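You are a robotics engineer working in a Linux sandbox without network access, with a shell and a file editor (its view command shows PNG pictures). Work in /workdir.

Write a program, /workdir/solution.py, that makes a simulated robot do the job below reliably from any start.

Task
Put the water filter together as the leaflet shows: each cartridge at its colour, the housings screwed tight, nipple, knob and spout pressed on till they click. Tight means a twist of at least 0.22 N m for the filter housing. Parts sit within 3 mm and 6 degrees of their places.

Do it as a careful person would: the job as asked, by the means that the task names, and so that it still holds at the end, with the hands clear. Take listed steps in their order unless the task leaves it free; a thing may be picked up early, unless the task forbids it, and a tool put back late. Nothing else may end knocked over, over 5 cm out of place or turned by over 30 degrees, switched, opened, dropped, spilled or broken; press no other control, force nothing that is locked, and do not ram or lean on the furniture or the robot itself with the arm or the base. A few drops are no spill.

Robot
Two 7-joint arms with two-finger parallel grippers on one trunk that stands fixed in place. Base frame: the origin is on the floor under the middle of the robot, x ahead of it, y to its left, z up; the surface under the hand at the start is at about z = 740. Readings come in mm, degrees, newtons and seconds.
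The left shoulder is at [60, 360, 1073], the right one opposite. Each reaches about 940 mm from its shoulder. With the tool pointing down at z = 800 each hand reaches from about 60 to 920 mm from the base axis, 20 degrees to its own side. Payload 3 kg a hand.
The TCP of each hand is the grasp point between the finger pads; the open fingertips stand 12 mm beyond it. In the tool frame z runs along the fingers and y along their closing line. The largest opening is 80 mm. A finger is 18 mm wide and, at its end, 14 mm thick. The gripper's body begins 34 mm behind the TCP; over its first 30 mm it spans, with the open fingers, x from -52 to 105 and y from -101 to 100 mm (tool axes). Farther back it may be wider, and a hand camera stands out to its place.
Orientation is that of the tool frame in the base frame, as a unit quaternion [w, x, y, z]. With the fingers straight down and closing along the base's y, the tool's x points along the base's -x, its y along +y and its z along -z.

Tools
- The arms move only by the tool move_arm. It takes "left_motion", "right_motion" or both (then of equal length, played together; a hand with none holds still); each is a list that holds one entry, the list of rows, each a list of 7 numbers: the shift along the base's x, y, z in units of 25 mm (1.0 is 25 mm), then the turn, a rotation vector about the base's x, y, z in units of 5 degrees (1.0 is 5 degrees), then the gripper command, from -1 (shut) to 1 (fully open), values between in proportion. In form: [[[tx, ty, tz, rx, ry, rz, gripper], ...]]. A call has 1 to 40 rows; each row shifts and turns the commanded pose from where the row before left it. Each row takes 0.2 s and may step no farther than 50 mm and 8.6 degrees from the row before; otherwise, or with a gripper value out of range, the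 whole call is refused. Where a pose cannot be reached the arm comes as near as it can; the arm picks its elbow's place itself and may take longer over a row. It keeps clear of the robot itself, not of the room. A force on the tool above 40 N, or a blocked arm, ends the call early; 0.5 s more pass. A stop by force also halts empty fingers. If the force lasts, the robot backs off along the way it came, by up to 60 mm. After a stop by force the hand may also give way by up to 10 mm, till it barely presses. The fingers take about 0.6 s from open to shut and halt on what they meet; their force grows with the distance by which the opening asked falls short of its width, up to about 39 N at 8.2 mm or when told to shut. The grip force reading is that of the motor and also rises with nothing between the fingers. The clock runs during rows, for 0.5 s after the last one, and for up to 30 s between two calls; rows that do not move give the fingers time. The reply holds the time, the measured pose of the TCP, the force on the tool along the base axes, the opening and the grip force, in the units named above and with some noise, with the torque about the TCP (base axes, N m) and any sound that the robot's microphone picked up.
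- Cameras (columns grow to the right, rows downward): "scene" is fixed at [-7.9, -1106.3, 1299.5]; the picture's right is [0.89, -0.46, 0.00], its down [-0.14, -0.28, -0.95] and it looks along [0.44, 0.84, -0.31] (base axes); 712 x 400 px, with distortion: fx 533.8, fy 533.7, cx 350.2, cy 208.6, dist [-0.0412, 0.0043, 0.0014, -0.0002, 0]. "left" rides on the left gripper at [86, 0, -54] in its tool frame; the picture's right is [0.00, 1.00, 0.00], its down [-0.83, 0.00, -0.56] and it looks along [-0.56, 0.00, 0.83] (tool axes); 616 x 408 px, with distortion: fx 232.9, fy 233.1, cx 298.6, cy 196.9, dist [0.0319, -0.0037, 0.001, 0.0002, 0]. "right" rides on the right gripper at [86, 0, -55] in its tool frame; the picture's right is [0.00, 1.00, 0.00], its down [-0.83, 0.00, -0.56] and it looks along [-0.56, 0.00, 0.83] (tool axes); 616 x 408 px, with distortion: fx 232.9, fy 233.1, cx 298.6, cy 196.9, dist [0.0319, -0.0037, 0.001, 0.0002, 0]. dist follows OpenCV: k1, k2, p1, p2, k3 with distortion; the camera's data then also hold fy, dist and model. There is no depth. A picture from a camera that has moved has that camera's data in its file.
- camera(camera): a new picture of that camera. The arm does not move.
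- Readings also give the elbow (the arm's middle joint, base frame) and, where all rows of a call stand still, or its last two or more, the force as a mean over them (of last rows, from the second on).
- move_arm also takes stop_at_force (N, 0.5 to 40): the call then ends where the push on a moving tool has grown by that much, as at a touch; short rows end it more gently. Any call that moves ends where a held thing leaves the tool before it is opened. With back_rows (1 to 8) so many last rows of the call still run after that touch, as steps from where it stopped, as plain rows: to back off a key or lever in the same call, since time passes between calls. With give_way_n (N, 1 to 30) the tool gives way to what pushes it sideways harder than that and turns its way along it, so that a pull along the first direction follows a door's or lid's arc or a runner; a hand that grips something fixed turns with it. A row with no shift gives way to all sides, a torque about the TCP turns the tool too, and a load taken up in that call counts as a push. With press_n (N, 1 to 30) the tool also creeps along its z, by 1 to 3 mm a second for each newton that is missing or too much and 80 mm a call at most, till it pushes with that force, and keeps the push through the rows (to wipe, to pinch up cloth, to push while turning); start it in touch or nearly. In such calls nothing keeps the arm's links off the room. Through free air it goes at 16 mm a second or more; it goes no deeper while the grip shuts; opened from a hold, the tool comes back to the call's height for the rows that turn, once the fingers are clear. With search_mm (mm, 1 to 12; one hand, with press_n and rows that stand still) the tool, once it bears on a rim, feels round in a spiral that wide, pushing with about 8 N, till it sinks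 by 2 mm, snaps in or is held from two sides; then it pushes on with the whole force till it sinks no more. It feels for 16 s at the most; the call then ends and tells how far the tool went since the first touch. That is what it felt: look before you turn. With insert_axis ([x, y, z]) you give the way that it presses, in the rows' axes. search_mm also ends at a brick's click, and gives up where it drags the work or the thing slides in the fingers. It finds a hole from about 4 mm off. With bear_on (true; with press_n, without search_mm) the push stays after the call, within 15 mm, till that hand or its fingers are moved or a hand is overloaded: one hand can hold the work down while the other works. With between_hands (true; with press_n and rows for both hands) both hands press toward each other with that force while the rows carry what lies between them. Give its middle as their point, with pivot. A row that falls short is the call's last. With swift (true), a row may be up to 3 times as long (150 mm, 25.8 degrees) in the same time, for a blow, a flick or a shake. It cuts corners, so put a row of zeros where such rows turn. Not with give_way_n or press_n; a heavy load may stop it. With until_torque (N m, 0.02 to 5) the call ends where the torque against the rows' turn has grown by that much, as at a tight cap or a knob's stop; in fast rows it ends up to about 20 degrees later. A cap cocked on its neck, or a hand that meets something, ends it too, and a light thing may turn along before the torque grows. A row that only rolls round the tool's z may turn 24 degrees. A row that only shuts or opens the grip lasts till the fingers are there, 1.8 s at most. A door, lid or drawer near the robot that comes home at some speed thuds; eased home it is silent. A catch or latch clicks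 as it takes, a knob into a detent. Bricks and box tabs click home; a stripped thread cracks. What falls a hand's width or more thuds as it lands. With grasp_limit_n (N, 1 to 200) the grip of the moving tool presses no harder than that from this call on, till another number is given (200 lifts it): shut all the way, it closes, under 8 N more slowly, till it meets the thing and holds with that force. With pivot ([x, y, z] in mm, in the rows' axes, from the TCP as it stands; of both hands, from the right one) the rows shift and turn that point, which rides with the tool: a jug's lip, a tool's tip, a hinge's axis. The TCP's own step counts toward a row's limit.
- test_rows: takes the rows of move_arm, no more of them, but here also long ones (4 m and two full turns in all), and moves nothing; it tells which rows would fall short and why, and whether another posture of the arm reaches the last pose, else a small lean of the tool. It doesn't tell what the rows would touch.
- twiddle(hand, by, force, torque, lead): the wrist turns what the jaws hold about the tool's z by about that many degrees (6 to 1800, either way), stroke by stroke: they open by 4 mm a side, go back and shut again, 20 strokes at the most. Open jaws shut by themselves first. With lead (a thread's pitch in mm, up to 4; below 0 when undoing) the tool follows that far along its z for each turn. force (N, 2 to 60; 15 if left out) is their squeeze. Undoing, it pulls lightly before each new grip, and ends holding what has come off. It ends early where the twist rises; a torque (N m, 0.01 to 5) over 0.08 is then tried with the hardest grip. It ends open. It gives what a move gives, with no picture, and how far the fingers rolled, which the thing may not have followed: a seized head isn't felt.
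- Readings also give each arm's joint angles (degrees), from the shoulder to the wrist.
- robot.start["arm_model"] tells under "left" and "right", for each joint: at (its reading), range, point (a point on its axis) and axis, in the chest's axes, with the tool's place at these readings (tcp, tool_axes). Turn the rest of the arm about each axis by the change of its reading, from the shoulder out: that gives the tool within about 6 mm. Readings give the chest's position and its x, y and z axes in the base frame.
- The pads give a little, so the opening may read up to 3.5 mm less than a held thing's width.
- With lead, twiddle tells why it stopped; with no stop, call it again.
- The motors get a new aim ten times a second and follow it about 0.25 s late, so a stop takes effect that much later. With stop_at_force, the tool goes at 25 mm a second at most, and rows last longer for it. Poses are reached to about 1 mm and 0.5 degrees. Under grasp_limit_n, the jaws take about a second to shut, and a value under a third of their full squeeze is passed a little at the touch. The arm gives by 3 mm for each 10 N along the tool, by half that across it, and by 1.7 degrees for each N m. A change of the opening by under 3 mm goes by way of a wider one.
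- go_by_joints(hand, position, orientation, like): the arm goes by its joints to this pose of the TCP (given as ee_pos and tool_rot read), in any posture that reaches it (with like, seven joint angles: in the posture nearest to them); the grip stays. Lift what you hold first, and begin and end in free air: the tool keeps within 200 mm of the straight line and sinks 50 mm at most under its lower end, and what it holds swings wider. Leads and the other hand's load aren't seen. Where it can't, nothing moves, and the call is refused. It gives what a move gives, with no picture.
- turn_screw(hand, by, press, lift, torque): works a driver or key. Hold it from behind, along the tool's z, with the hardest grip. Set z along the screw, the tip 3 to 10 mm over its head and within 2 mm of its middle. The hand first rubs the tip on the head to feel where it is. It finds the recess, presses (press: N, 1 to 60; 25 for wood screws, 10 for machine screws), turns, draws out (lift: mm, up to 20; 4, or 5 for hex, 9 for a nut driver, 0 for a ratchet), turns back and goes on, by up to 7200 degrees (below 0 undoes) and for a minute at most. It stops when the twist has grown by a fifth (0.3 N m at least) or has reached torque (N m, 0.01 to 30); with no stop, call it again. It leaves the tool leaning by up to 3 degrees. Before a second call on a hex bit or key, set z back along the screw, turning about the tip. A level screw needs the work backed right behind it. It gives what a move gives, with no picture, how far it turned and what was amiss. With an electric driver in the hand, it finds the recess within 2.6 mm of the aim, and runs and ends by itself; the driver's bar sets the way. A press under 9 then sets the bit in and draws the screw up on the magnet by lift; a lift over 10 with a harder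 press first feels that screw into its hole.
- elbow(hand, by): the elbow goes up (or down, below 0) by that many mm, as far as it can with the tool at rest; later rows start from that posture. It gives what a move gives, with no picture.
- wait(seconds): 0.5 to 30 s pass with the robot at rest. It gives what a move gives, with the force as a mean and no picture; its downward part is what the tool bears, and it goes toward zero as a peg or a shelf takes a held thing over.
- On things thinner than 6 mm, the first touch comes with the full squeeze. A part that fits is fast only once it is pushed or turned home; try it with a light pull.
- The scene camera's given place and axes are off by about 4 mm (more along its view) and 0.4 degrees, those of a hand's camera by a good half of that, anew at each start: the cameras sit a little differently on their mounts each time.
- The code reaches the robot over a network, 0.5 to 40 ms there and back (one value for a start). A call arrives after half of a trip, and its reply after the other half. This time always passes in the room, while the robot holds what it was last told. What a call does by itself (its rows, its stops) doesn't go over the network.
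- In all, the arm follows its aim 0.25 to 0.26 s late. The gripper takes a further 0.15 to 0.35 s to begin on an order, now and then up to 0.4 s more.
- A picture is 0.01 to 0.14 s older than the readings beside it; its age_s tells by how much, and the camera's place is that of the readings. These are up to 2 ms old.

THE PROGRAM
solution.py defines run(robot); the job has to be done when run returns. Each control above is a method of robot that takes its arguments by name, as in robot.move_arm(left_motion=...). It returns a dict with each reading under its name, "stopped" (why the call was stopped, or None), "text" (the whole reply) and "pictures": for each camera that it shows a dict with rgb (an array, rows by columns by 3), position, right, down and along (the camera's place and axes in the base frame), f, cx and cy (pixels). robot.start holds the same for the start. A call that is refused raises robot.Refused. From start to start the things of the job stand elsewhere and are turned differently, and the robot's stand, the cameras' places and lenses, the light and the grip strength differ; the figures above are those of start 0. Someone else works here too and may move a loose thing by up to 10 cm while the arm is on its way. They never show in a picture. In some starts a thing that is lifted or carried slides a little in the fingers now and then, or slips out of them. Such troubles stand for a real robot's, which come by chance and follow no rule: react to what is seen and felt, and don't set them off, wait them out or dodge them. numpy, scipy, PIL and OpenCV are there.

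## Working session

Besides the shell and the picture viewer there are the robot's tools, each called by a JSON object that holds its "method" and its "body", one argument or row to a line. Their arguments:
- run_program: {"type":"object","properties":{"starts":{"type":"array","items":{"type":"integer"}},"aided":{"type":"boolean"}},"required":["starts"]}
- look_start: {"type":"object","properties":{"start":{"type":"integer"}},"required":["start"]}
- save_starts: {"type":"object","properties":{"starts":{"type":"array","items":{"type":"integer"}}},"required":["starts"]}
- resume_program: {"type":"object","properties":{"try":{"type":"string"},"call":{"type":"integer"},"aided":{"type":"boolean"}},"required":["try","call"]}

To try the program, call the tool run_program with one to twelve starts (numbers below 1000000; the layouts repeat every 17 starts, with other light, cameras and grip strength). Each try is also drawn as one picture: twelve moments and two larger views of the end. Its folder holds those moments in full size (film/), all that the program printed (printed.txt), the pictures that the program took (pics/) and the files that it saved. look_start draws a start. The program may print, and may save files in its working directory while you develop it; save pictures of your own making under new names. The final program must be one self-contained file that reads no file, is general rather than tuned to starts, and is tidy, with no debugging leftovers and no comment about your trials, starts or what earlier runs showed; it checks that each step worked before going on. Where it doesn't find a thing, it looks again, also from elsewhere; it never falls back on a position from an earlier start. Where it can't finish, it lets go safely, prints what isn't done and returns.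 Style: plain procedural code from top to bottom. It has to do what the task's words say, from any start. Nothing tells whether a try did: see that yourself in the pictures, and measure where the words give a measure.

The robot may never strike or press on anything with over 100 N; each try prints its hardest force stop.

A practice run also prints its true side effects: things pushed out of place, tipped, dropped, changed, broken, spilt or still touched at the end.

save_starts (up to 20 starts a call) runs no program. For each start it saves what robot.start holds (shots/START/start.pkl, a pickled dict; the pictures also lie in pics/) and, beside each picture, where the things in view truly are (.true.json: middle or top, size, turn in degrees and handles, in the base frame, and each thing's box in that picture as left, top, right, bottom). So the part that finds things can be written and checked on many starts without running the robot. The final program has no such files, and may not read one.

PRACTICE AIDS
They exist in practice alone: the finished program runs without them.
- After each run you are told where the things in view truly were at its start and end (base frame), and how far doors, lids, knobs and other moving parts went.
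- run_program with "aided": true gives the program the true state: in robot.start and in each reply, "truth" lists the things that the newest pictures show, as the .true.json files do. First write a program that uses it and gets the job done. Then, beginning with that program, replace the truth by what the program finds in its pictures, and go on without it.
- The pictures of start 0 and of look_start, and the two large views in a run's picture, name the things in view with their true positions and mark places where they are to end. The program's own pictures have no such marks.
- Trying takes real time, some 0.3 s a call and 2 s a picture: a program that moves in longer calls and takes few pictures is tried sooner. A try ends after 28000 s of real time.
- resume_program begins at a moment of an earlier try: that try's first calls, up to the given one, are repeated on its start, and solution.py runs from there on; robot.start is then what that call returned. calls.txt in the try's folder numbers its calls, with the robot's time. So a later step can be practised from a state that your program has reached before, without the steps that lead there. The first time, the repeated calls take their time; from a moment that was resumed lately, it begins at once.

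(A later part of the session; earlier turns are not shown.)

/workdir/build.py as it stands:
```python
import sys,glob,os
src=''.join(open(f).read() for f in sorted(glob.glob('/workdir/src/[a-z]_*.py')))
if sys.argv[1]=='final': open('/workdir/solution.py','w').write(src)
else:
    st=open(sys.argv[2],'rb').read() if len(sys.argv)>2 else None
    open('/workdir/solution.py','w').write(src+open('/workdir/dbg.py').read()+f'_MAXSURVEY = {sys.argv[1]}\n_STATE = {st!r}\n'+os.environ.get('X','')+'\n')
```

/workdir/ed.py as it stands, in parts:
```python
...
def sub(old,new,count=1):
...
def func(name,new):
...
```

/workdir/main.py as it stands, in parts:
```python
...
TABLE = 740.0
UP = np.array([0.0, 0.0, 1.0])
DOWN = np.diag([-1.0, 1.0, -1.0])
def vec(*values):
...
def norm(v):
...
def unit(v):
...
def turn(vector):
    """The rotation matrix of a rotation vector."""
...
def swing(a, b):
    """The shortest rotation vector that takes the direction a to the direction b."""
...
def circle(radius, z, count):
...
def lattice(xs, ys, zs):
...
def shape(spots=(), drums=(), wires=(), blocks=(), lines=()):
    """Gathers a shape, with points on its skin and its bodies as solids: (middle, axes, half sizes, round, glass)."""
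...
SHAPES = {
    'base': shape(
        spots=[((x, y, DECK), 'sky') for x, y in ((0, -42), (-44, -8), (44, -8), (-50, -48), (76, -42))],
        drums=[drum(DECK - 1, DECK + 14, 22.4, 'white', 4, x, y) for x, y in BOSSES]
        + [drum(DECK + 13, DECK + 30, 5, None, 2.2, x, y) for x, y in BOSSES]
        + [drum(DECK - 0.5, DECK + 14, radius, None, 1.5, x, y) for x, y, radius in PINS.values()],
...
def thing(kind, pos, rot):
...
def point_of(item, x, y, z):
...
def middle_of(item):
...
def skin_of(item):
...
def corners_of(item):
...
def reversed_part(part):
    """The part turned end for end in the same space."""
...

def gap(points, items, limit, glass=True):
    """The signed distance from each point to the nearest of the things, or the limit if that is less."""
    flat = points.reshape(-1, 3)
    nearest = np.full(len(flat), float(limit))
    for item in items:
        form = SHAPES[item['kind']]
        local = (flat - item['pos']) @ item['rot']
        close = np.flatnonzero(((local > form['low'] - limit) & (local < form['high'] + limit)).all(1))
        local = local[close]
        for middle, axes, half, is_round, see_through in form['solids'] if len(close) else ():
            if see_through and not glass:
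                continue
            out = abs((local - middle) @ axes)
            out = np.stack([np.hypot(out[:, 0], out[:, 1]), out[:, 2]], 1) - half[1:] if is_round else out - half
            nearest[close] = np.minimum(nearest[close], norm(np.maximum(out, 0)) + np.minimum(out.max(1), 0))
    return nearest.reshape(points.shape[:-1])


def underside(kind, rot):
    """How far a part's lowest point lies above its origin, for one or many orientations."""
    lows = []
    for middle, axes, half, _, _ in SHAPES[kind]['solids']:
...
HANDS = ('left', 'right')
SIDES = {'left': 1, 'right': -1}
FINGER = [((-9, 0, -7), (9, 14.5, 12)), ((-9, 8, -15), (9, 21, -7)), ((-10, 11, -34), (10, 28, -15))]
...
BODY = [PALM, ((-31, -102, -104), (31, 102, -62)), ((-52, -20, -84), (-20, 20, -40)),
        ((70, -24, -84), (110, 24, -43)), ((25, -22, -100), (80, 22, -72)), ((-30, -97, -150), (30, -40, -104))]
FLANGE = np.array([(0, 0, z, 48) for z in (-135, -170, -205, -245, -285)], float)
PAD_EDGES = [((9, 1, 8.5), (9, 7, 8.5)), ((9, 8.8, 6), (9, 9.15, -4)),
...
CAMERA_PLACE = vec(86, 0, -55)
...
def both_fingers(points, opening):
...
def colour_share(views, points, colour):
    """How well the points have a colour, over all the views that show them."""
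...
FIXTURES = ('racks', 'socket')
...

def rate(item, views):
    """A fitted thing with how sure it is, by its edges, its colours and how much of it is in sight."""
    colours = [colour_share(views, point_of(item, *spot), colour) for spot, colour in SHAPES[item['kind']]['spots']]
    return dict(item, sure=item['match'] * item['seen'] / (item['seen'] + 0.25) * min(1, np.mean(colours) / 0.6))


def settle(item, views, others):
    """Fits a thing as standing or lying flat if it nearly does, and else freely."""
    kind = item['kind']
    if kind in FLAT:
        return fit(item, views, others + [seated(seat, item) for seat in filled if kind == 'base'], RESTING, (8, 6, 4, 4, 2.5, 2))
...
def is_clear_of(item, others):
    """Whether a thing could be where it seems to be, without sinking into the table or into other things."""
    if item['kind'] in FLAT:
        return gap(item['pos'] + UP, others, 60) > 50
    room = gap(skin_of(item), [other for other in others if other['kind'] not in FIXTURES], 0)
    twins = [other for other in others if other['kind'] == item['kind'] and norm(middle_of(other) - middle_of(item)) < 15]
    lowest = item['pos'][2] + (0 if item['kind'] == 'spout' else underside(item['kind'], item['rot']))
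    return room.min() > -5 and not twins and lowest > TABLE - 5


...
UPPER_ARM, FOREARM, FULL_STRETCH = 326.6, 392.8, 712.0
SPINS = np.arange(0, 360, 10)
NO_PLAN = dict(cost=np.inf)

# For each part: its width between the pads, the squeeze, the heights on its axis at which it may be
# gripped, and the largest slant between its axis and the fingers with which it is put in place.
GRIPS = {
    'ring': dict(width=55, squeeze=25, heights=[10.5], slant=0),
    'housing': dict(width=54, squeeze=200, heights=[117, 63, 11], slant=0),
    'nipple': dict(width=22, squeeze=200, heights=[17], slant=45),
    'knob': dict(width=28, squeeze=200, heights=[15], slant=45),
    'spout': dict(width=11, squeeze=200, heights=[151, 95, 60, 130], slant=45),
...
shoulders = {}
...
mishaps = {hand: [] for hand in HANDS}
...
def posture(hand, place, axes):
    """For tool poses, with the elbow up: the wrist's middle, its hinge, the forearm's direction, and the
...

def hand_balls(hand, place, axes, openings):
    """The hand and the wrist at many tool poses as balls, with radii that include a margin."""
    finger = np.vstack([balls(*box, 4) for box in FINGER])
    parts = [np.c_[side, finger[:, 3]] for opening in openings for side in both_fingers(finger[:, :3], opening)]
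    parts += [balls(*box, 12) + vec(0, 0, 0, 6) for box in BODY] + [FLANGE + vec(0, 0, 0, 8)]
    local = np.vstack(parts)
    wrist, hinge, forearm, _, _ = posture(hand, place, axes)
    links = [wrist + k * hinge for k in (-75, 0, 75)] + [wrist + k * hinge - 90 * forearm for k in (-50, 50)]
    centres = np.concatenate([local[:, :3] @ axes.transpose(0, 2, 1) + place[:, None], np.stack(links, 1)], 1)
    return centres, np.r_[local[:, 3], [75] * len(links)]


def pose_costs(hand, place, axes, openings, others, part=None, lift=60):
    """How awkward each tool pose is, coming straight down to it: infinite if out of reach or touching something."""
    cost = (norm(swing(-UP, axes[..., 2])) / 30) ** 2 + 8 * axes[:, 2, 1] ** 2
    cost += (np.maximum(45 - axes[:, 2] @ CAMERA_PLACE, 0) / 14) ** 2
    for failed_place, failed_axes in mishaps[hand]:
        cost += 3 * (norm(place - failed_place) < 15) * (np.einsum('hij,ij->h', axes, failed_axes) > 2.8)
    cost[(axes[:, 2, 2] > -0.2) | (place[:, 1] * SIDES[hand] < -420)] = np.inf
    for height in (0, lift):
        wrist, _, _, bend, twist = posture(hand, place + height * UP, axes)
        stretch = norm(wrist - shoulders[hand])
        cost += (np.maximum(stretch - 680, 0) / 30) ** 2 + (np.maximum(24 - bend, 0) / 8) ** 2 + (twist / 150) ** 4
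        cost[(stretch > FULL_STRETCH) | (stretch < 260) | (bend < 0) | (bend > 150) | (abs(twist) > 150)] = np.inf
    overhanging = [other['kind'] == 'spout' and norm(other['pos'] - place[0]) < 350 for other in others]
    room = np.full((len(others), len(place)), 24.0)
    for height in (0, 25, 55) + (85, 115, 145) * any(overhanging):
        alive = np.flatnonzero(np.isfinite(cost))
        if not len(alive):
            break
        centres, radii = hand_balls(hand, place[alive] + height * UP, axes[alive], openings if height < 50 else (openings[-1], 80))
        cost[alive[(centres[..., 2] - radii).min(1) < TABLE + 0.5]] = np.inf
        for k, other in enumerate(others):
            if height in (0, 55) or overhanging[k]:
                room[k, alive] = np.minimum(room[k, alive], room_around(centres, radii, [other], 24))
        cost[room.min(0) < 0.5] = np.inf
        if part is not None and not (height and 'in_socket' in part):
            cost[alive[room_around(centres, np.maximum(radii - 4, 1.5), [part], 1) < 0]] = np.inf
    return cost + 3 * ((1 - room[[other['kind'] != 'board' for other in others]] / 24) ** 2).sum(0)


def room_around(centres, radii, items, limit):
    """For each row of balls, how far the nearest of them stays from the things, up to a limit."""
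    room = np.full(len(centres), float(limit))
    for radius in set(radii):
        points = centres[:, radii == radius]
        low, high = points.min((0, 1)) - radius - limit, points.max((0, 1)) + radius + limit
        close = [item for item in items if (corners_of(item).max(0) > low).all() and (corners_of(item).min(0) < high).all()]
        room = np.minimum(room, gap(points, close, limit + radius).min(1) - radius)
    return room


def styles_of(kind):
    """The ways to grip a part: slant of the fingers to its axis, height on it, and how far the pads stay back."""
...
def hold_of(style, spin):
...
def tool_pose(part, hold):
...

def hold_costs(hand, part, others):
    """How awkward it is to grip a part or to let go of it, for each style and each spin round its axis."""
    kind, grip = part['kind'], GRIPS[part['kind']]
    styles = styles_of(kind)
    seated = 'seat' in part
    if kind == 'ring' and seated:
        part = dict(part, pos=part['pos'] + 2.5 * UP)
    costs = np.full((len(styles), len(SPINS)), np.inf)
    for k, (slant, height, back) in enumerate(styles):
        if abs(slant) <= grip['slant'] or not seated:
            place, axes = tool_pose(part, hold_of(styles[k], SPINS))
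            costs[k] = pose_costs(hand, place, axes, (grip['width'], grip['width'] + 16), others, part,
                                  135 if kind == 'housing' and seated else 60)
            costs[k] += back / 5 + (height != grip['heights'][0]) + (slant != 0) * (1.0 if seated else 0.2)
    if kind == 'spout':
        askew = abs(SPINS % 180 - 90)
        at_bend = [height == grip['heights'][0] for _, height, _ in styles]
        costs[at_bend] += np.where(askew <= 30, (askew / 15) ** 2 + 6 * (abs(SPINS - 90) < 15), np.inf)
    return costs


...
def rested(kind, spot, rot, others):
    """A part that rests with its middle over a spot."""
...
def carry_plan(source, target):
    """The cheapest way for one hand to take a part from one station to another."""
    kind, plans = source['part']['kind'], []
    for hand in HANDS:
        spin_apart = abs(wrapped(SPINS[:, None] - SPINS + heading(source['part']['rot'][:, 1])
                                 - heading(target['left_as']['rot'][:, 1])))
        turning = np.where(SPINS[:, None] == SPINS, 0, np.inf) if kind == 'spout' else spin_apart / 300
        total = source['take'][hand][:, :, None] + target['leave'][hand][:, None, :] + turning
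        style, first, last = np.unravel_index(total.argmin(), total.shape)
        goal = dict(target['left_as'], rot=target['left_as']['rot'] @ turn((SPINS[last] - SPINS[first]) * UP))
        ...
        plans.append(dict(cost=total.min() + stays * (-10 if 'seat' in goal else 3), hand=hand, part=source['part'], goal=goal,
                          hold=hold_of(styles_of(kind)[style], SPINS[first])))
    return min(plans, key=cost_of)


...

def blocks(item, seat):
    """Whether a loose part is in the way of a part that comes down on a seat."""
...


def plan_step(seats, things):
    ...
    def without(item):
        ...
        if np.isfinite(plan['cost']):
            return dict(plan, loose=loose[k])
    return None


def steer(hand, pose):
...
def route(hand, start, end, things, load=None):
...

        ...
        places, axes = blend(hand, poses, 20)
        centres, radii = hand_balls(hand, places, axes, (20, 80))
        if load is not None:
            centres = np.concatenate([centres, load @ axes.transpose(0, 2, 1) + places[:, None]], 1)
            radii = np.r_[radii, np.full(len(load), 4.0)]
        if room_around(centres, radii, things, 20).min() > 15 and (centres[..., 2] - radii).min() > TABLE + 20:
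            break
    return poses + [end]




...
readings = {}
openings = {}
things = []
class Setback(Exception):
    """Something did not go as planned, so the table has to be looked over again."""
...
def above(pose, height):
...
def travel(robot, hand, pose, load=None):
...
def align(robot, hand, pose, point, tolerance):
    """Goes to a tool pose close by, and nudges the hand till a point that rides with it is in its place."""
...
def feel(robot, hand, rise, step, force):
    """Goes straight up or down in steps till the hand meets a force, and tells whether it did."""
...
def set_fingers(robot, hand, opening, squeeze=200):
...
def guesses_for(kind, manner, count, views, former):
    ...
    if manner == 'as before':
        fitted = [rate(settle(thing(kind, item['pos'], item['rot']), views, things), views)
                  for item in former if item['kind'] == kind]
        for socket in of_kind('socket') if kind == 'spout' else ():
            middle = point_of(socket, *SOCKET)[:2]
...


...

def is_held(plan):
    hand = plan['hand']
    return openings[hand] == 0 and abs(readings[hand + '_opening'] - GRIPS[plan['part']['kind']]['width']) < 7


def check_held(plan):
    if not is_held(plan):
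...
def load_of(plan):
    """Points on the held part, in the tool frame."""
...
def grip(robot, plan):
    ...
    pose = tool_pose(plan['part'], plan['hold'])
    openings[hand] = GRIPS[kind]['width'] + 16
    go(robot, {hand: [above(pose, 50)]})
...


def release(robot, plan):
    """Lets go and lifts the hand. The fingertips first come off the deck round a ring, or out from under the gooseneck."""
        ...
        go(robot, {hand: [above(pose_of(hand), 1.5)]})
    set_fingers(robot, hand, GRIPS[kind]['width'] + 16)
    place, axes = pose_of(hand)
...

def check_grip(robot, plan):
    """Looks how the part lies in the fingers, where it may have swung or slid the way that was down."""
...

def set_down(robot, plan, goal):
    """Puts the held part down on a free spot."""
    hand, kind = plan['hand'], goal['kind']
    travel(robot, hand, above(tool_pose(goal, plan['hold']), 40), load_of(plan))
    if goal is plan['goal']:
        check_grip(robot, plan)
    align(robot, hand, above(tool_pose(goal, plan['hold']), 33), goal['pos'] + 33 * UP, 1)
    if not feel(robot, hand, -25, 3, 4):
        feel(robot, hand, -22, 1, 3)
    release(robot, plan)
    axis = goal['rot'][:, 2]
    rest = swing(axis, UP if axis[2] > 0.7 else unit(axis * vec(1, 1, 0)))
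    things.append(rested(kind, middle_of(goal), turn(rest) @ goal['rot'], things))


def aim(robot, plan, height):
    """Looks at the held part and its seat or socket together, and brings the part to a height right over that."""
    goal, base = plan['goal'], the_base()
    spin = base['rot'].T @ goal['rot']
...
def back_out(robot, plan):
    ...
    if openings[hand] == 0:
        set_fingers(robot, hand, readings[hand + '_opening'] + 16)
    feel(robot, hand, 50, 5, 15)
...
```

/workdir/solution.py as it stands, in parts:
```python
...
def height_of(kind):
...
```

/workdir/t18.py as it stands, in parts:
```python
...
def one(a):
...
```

View /workdir/v/x.png

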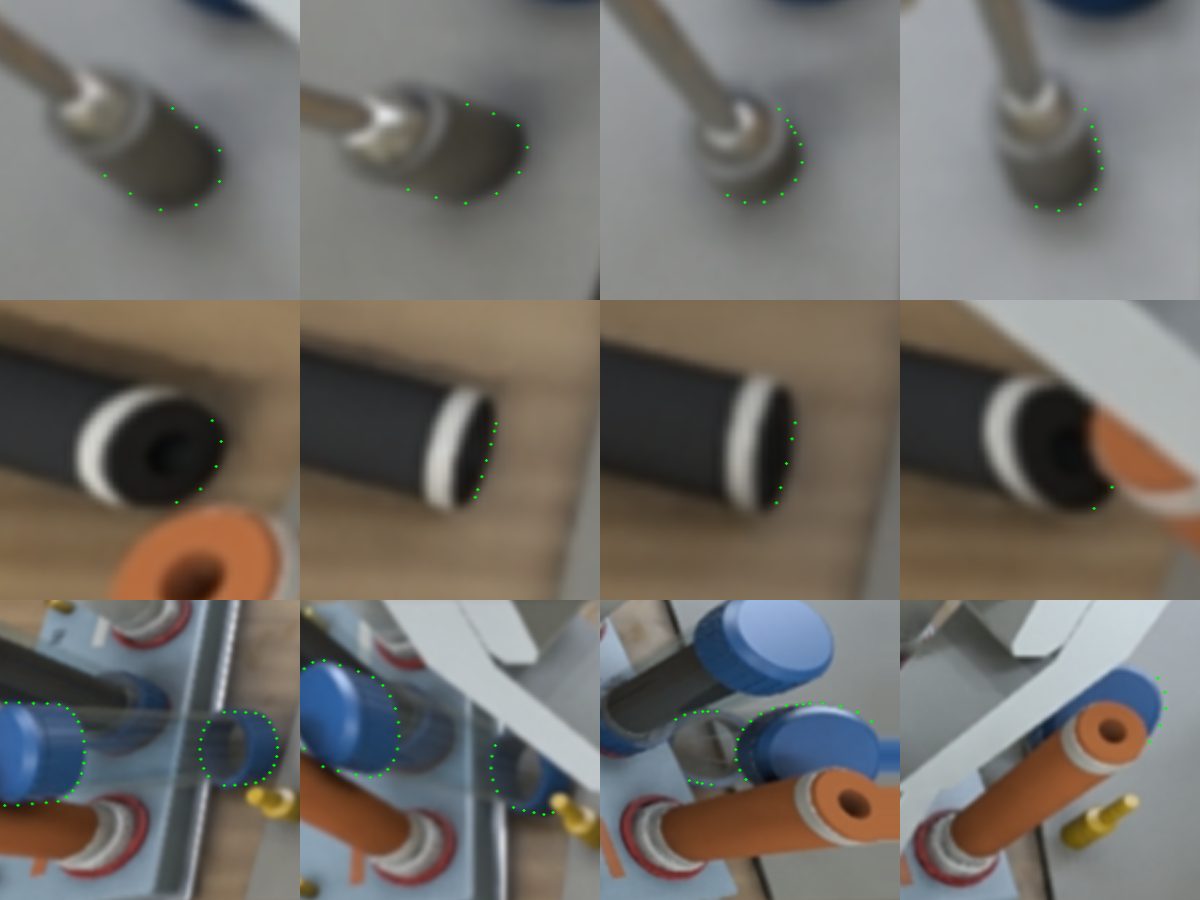

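```bash
cd /workdir && cat > e6.py <<'EOF'
from ed import *
func('gap','''
def gap(points, items, limit, glass=True):
    """The signed distance from each point to the nearest of the things, or the limit if that is less."""
    flat = points.reshape(-1, 3)
    nearest = np.full(len(flat), float(limit))
    for item in items:
        corners = corners_of(item)
        low, high = corners.min(0) - limit, corners.max(0) + limit
        close = np.flatnonzero(flat[:, 2] < high[2])
        for k in (1, 0):
            close = close[abs(flat[close, k] - (low[k] + high[k]) / 2) < (high[k] - low[k]) / 2]
        local = (flat[close] - item['pos']) @ item['rot']
        for middle, axes, half, is_round, see_through in SHAPES[item['kind']]['solids'] if len(close) else ():
            if see_through and not glass:
                continue
            x, y, z = abs(axes.T @ (local - middle).T)
            out = np.array([np.sqrt(x * x + y * y), z] if is_round else [x, y, z]) - half[int(is_round):, None]
            distance = np.sqrt((np.maximum(out, 0) ** 2).sum(0)) + np.minimum(out.max(0), 0)
            nearest[close] = np.minimum(nearest[close], distance)
    return nearest.reshape(points.shape[:-1])
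''')
func('hand_balls','''
def hand_balls(hand, place, axes, openings):
    """The hand and the wrist at many tool poses as groups of balls: their centres and their radius with a margin."""
    fingers = np.vstack([side for opening in openings for side in both_fingers(FINGER_BALLS, opening)])
    groups = [(local @ axes.transpose(0, 2, 1) + place[:, None], radius)
              for local, radius in ((FLANGE, 56), (BODY_BALLS, 18), (fingers, 4))]
    wrist, hinge, forearm, _, _ = posture(hand, place, axes)
    links = [wrist + k * hinge for k in (-75, 0, 75)] + [wrist + k * hinge - 90 * forearm for k in (-50, 50)]
    return [(np.stack(links, 1), 75)] + groups
''')
sub("FLANGE = np.array([(0, 0, z, 48) for z in (-135, -170, -205, -245, -285)], float)","FLANGE = lattice([0], [0], (-135, -170, -205, -245, -285))")
func('balls','''
def balls(boxes, radius):
    """The centres of balls that fill boxes."""
    return np.vstack([lattice(*(np.linspace(a + radius, b - radius, 1 + int(np.ceil((b - a - 2 * radius) / radius / 1.5)))
                                for a, b in zip(low, high))) for low, high in boxes])


FINGER_BALLS, BODY_BALLS = balls(FINGER, 4), balls(BODY, 12)
''')
func('pose_costs','''
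def pose_costs(hand, place, axes, openings, others, part=None, lift=60):
    """How awkward each tool pose is, coming straight down to it: infinite if out of reach or touching something."""
    cost = (norm(swing(-UP, axes[..., 2])) / 30) ** 2 + 8 * axes[:, 2, 1] ** 2
    cost += (np.maximum(45 - axes[:, 2] @ CAMERA_PLACE, 0) / 14) ** 2
    for failed_place, failed_axes in mishaps[hand]:
        cost += 3 * (norm(place - failed_place) < 15) * (np.einsum('hij,ij->h', axes, failed_axes) > 2.8)
    cost[(axes[:, 2, 2] > -0.2) | (place[:, 1] * SIDES[hand] < -420)] = np.inf
    for height in (0, lift):
        wrist, _, _, bend, twist = posture(hand, place + height * UP, axes)
        stretch = norm(wrist - shoulders[hand])
        cost += (np.maximum(stretch - 680, 0) / 30) ** 2 + (np.maximum(24 - bend, 0) / 8) ** 2 + (twist / 150) ** 4
        cost[(stretch > FULL_STRETCH) | (stretch < 260) | (bend < 0) | (bend > 150) | (abs(twist) > 150)] = np.inf
    alive = np.flatnonzero(np.isfinite(cost))
    for batch in np.array_split(alive, 1 + len(alive) // 500) if len(alive) else ():
        cost[batch] += crowding(hand, place[batch], axes[batch], openings, others, part)
    return cost


def crowding(hand, place, axes, openings, others, part):
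    """How close the hand comes to things on its way down to each pose: infinite if it touches one.

    It arrives wide open. Only a spout overhangs, so the rest matters at the two ends of the last stretch alone.
    """
    low, high = hand_balls(hand, place, axes, openings), hand_balls(hand, place, axes, (openings[-1], 80))
    free = np.all([centres[..., 2].min(1) - radius > TABLE + 0.5 for centres, radius in low], 0)
    cost = np.zeros(len(place))
    for other in sorted(others, key=lambda other: other['kind'] == 'spout'):
        room = np.full(len(place), 24.0)
        for height in (0, 25, 55, 85, 115, 145) if other['kind'] == 'spout' else (0, 55):
            sunk = dict(other, pos=other['pos'] - height * UP)
            room[free] = np.minimum(room[free], room_around(low if height < 50 else high, [sunk], 24, free))
            free &= room > 0.5
        cost += 3 * (1 - room / 24) ** 2 * (other['kind'] != 'board')
    for height in () if part is None else (0,) if 'in_socket' in part else (0, 25, 55):
        slim = [(centres, max(radius - 4, 1.5)) for centres, radius in low]
        free[free] = room_around(slim, [dict(part, pos=part['pos'] - height * UP)], 1, free) > 0
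    return np.where(free, cost, np.inf)
''')
func('room_around','''
def room_around(groups, items, limit, rows=slice(None)):
    """For rows of balls, how far the nearest of them stays from the things, up to a limit."""
    return np.min([gap(centres[rows], items, limit + radius).min(1) - radius for centres, radius in groups], 0)
''')
sub("""        centres, radii = hand_balls(hand, places, axes, (20, 80))
        if load is not None:
            centres = np.concatenate([centres, load @ axes.transpose(0, 2, 1) + places[:, None]], 1)
            radii = np.r_[radii, np.full(len(load), 4.0)]
        if room_around(centres, radii, things, 20).min() > 15 and (centres[..., 2] - radii).min() > TABLE + 20:
            break
""","""        groups = hand_balls(hand, places, axes, (20, 80))
        if load is not None:
            groups.append((load @ axes.transpose(0, 2, 1) + places[:, None], 4))
        lowest = min(centres[..., 2].min() - radius for centres, radius in groups)
        if lowest > TABLE + 20 and room_around(groups, things, 20).min() > 15:
            break
""")
func('hold_costs','''
def hold_costs(hand, part, others):
    """How awkward it is to grip a part or to let go of it, for each style and each spin round its axis."""
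    kind, grip, on_seat = part['kind'], GRIPS[part['kind']], 'seat' in part
    styles = styles_of(kind)
    slant, height, back = np.array(styles).T[..., None]
    costs = back / 5 + (height != grip['heights'][0]) + (slant != 0) * (1.0 if on_seat else 0.2) + np.zeros(len(SPINS))
    costs += np.where(on_seat & (abs(slant) > grip['slant']), np.inf, 0)
    if kind == 'spout':
        askew = abs(SPINS % 180 - 90)
        at_bend = np.where(askew <= 30, (askew / 15) ** 2 + 6 * (abs(SPINS - 90) < 15), np.inf)
        costs += np.where(height == grip['heights'][0], at_bend, 0)
    if kind == 'ring' and on_seat:
        part = dict(part, pos=part['pos'] + 2.5 * UP)
    place, axes = (np.array(column) for column in zip(*(tool_pose(part, hold_of(style, SPINS)) for style in styles)))
    allowed = np.isfinite(costs)
    costs[allowed] += pose_costs(hand, place[allowed], axes[allowed], (grip['width'], grip['width'] + SLACK), others, part,
                                 135 if kind == 'housing' and on_seat else 60)
    return costs
''')
sub("NO_PLAN = dict(cost=np.inf)\n","NO_PLAN = dict(cost=np.inf)\nSLACK = 16\n")
sub("""                          hold=hold_of(styles_of(kind)[style], SPINS[first])))""","""                          hold=hold_of(styles_of(kind)[style], SPINS[first]), opening=GRIPS[kind]['width'] + SLACK))""")
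sub("openings[hand] = GRIPS[kind]['width'] + 16","openings[hand] = plan['opening']")
sub("set_fingers(robot, hand, GRIPS[kind]['width'] + 16)","set_fingers(robot, hand, plan['opening'])")
sub("readings[hand + '_opening'] + 16)","readings[hand + '_opening'] + SLACK)")
sub('''def blocks(item, seat):''','''def rescue_plan(part, others):
    """A plan to pinch a part anyhow, where no proper grip will do, and to let it down in the open."""
    kind, plans = part['kind'], []
    leans = np.vstack([np.zeros(3), circle(17, 0, 6)[:-1], circle(34, 0, 10)[:-1]])
    ways = (turn(leans)[:, None] @ turn(np.outer(range(0, 360, 15), UP)) @ DOWN).reshape(-1, 3, 3)
    for slack in (10, 22, 38):
        for middle, frame, half, _, _ in SHAPES[kind]['solids'][::3 if kind == 'ring' else 1]:
            count, opening = 1 + int(half[2] / 12), min(2 * half[0] + slack, 80)
            along, back, way = lattice(np.linspace(-1, 1, count) * half[2] * (1 - 1 / count), (0, 4, 8), range(len(ways))).T
            core, axes = (middle + np.outer(along, frame[:, 2])) @ part['rot'].T + part['pos'], ways[way.astype(int)]
            place = core - back[:, None] * axes[..., 2]
            unsafe = back / 2 + norm(core - middle_of(part)) / 30 + 25 * (axes[..., 1] @ part['rot'] @ frame[:, 2]) ** 2
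            for hand in HANDS:
                cost = pose_costs(hand, place, axes, (opening - 9, opening), others, part) + unsafe
                best = cost.argmin()
                plans.append(dict(cost=cost[best], hand=hand, part=part, opening=opening, anyhow=True,
                                  hold=((place[best] - part['pos']) @ part['rot'], part['rot'].T @ axes[best])))
        for plan in sorted((plan for plan in plans if np.isfinite(plan['cost'])), key=cost_of):
            goals = [rested(kind, spot, turn(yaw * UP) @ part['rot'], others)
                     for spot in free_spots(others, 50, 4) for yaw in range(0, 360, 45)]
            place, axes = (np.array(column) for column in zip(*(tool_pose(goal, plan['hold']) for goal in goals)))
            cost = pose_costs(plan['hand'], place + 10 * UP, axes, (plan['opening'],), others) + np.arange(len(goals)) // 8
            if np.isfinite(cost.min()):
                return dict(plan, goal=goals[cost.argmin()], loose=part)
    return None


def blocks(item, seat):''')
sub("""            return dict(plan, loose=loose[k])
    return None
""","""            return dict(plan, loose=loose[k])
    stuck = [item for item in loose if any(blocks(item, seat) for seat in seats)] or wanted
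    return next(filter(None, (rescue_plan(part, without(part)) for part in stuck)), None)
""")
func('is_held','''
def is_held(plan):
    opening = readings[plan['hand'] + '_opening']
    fits = opening > 1.5 if 'anyhow' in plan else abs(opening - GRIPS[plan['part']['kind']]['width']) < 7
    return openings[plan['hand']] == 0 and fits
''')
func('set_down','''
def set_down(robot, plan, goal):
    """Puts the held part down on a free spot."""
    hand, kind = plan['hand'], goal['kind']
    spare = 40 * ('anyhow' in plan)
    travel(robot, hand, above(tool_pose(goal, plan['hold']), 40 + spare), load_of(plan) + spare * UP)
    if goal is plan['goal'] and not spare:
        check_grip(robot, plan)
    align(robot, hand, above(tool_pose(goal, plan['hold']), 33 + spare), goal['pos'] + (33 + spare) * UP, 1)
    if not feel(robot, hand, -25 - spare, 3, 4):
        feel(robot, hand, -22, 1, 3)
    release(robot, plan)
    if spare:
        raise Setback(f'the {kind} was pulled out of a tight spot')
    axis = goal['rot'][:, 2]
    rest = swing(axis, UP if axis[2] > 0.7 else unit(axis * vec(1, 1, 0)))
    things.append(rested(kind, middle_of(goal), turn(rest) @ goal['rot'], things))
''')
# vision
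sub("""    room = gap(skin_of(item), [other for other in others if other['kind'] not in FIXTURES], 0)
""","""    room = gap(skin_of(item), [other for other in others if other['kind'] not in FIXTURES], 0).min()
    if item['kind'] not in ('ring', 'housing'):
        room = min(room, gap(middle_of(item), others, 0))
""")
sub("return room.min() > -5 and not twins","return room > -5 and not twins")
func('rate','''
def rate(item, views):
    """A fitted thing with how sure it is, by its edges, its colours and how much of it is in sight."""
    colours = [colour_share(views, point_of(item, *spot), colour) for spot, colour in SHAPES[item['kind']]['spots']]
    sure = item['match'] * item['seen'] / (item['seen'] + 0.25) * min(1, np.mean(colours) / 0.6)
    if item['kind'] == 'housing':
        mouth, cap = (colour_share(views, point_of(item, 0, 0, z), 'blue') for z in (11, 115))
        sure *= 1 - 0.5 * max(mouth - cap, 0)
    return dict(item, sure=sure)
''')
sub("""        fitted = [rate(settle(thing(kind, item['pos'], item['rot']), views, things), views)
                  for item in former if item['kind'] == kind]
""","""        places = [thing(kind, item['pos'], item['rot']) for item in former if item['kind'] == kind]
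        places += [reversed_part(item) for item in places if kind == 'housing']
        fitted = [rate(settle(item, views, things), views) for item in places]
""")
EOF
python3 e6.py; export OMP_NUM_THREADS=1; (python3 t20.py 016_start22:49 016_start33:30; python3 t10.py 1) > v/a.txt 2>&1 &  timeout 400 python3 t18.py 016_start33:86:29 016_start35:1; wait; cat v/a.txt
```

```text
016_start33:86:29 31s  | hous t26 0.47 e1 d0
016_start35:1 46s  | knob t74 0.76 e720 d12
016_start22:49 spout l c8.0 16s t94 h67 [434, -139, 759] lean17 yaw-45 -> [525, -292, 828] lean17 yaw-90 t94 []
016_start33:30 housing r c1.3 1s t0 h117 [763, -167, 865] lean0 yaw68 -> [686, 64, 895] lean0 yaw72 t0 ['seat']
1: base [660.  45.] 0 riL4 riL6 riL6 ceL0 seL0 
   carbon  l c16.4 5s t90 h86 [794, 559, 757] lean15 yaw74 -> [590, 195, 826] lean75 yaw80 t0  caL0 hoR1 hoR1 
   housing r c29.6 6s t90 h11 [836, -106, 773] lean20 yaw64 -> [719, -157, 782] lean10 yaw-45 t90  
   housing r c15.8 2s t90 h117 [793, -233, 776] lean15 yaw135 -> [590, 195, 857] lean75 yaw150 t0  hoL1 
   nipple l c9.1 0s t0 h17 [627, -113, 765] lean30 yaw-134 -> [555, 0, 789] lean30 yaw-162 t0 seat 
   knob l c23.0 4s t90 h17 [540, -124, 760] lean18 yaw-179 -> [601, -150, 770] lean55 yaw-180 t20  
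   knob r c8.7 0s t0 h15 [605, -150, 763] lean15 yaw86 -> [705, 0, 787] lean15 yaw78 t0 seat 
   spout r c9.0 0s t1 h154 [645, -304, 902] lean16 yaw-28 -> [768, 0, 926] lean15 yaw70 t0 seat  25s
```

```bash
cd /workdir && cat > e7.py <<'EOF'
from ed import *
sub("room = min(room, gap(middle_of(item), others, 0))","""core = [point_of(item, 0, 0, share * height_of(item['kind'])) for share in (0.3, 0.5, 0.8)]
        room = min(room, gap(np.array(core), others, 0).min())""")
EOF
python3 e7.py; X="_DROPS.update(ring=(.3,1),cartridge=(.3,1),housing=(.35,1),nipple=(.5,1),knob=(.5,1),spout=(1,1))" python3 build.py 16; tail -3 solution.py
```

```text
_MAXSURVEY = 16
_STATE = None
_DROPS.update(ring=(.3,1),cartridge=(.3,1),housing=(.35,1),nipple=(.5,1),knob=(.5,1),spout=(1,1))
```

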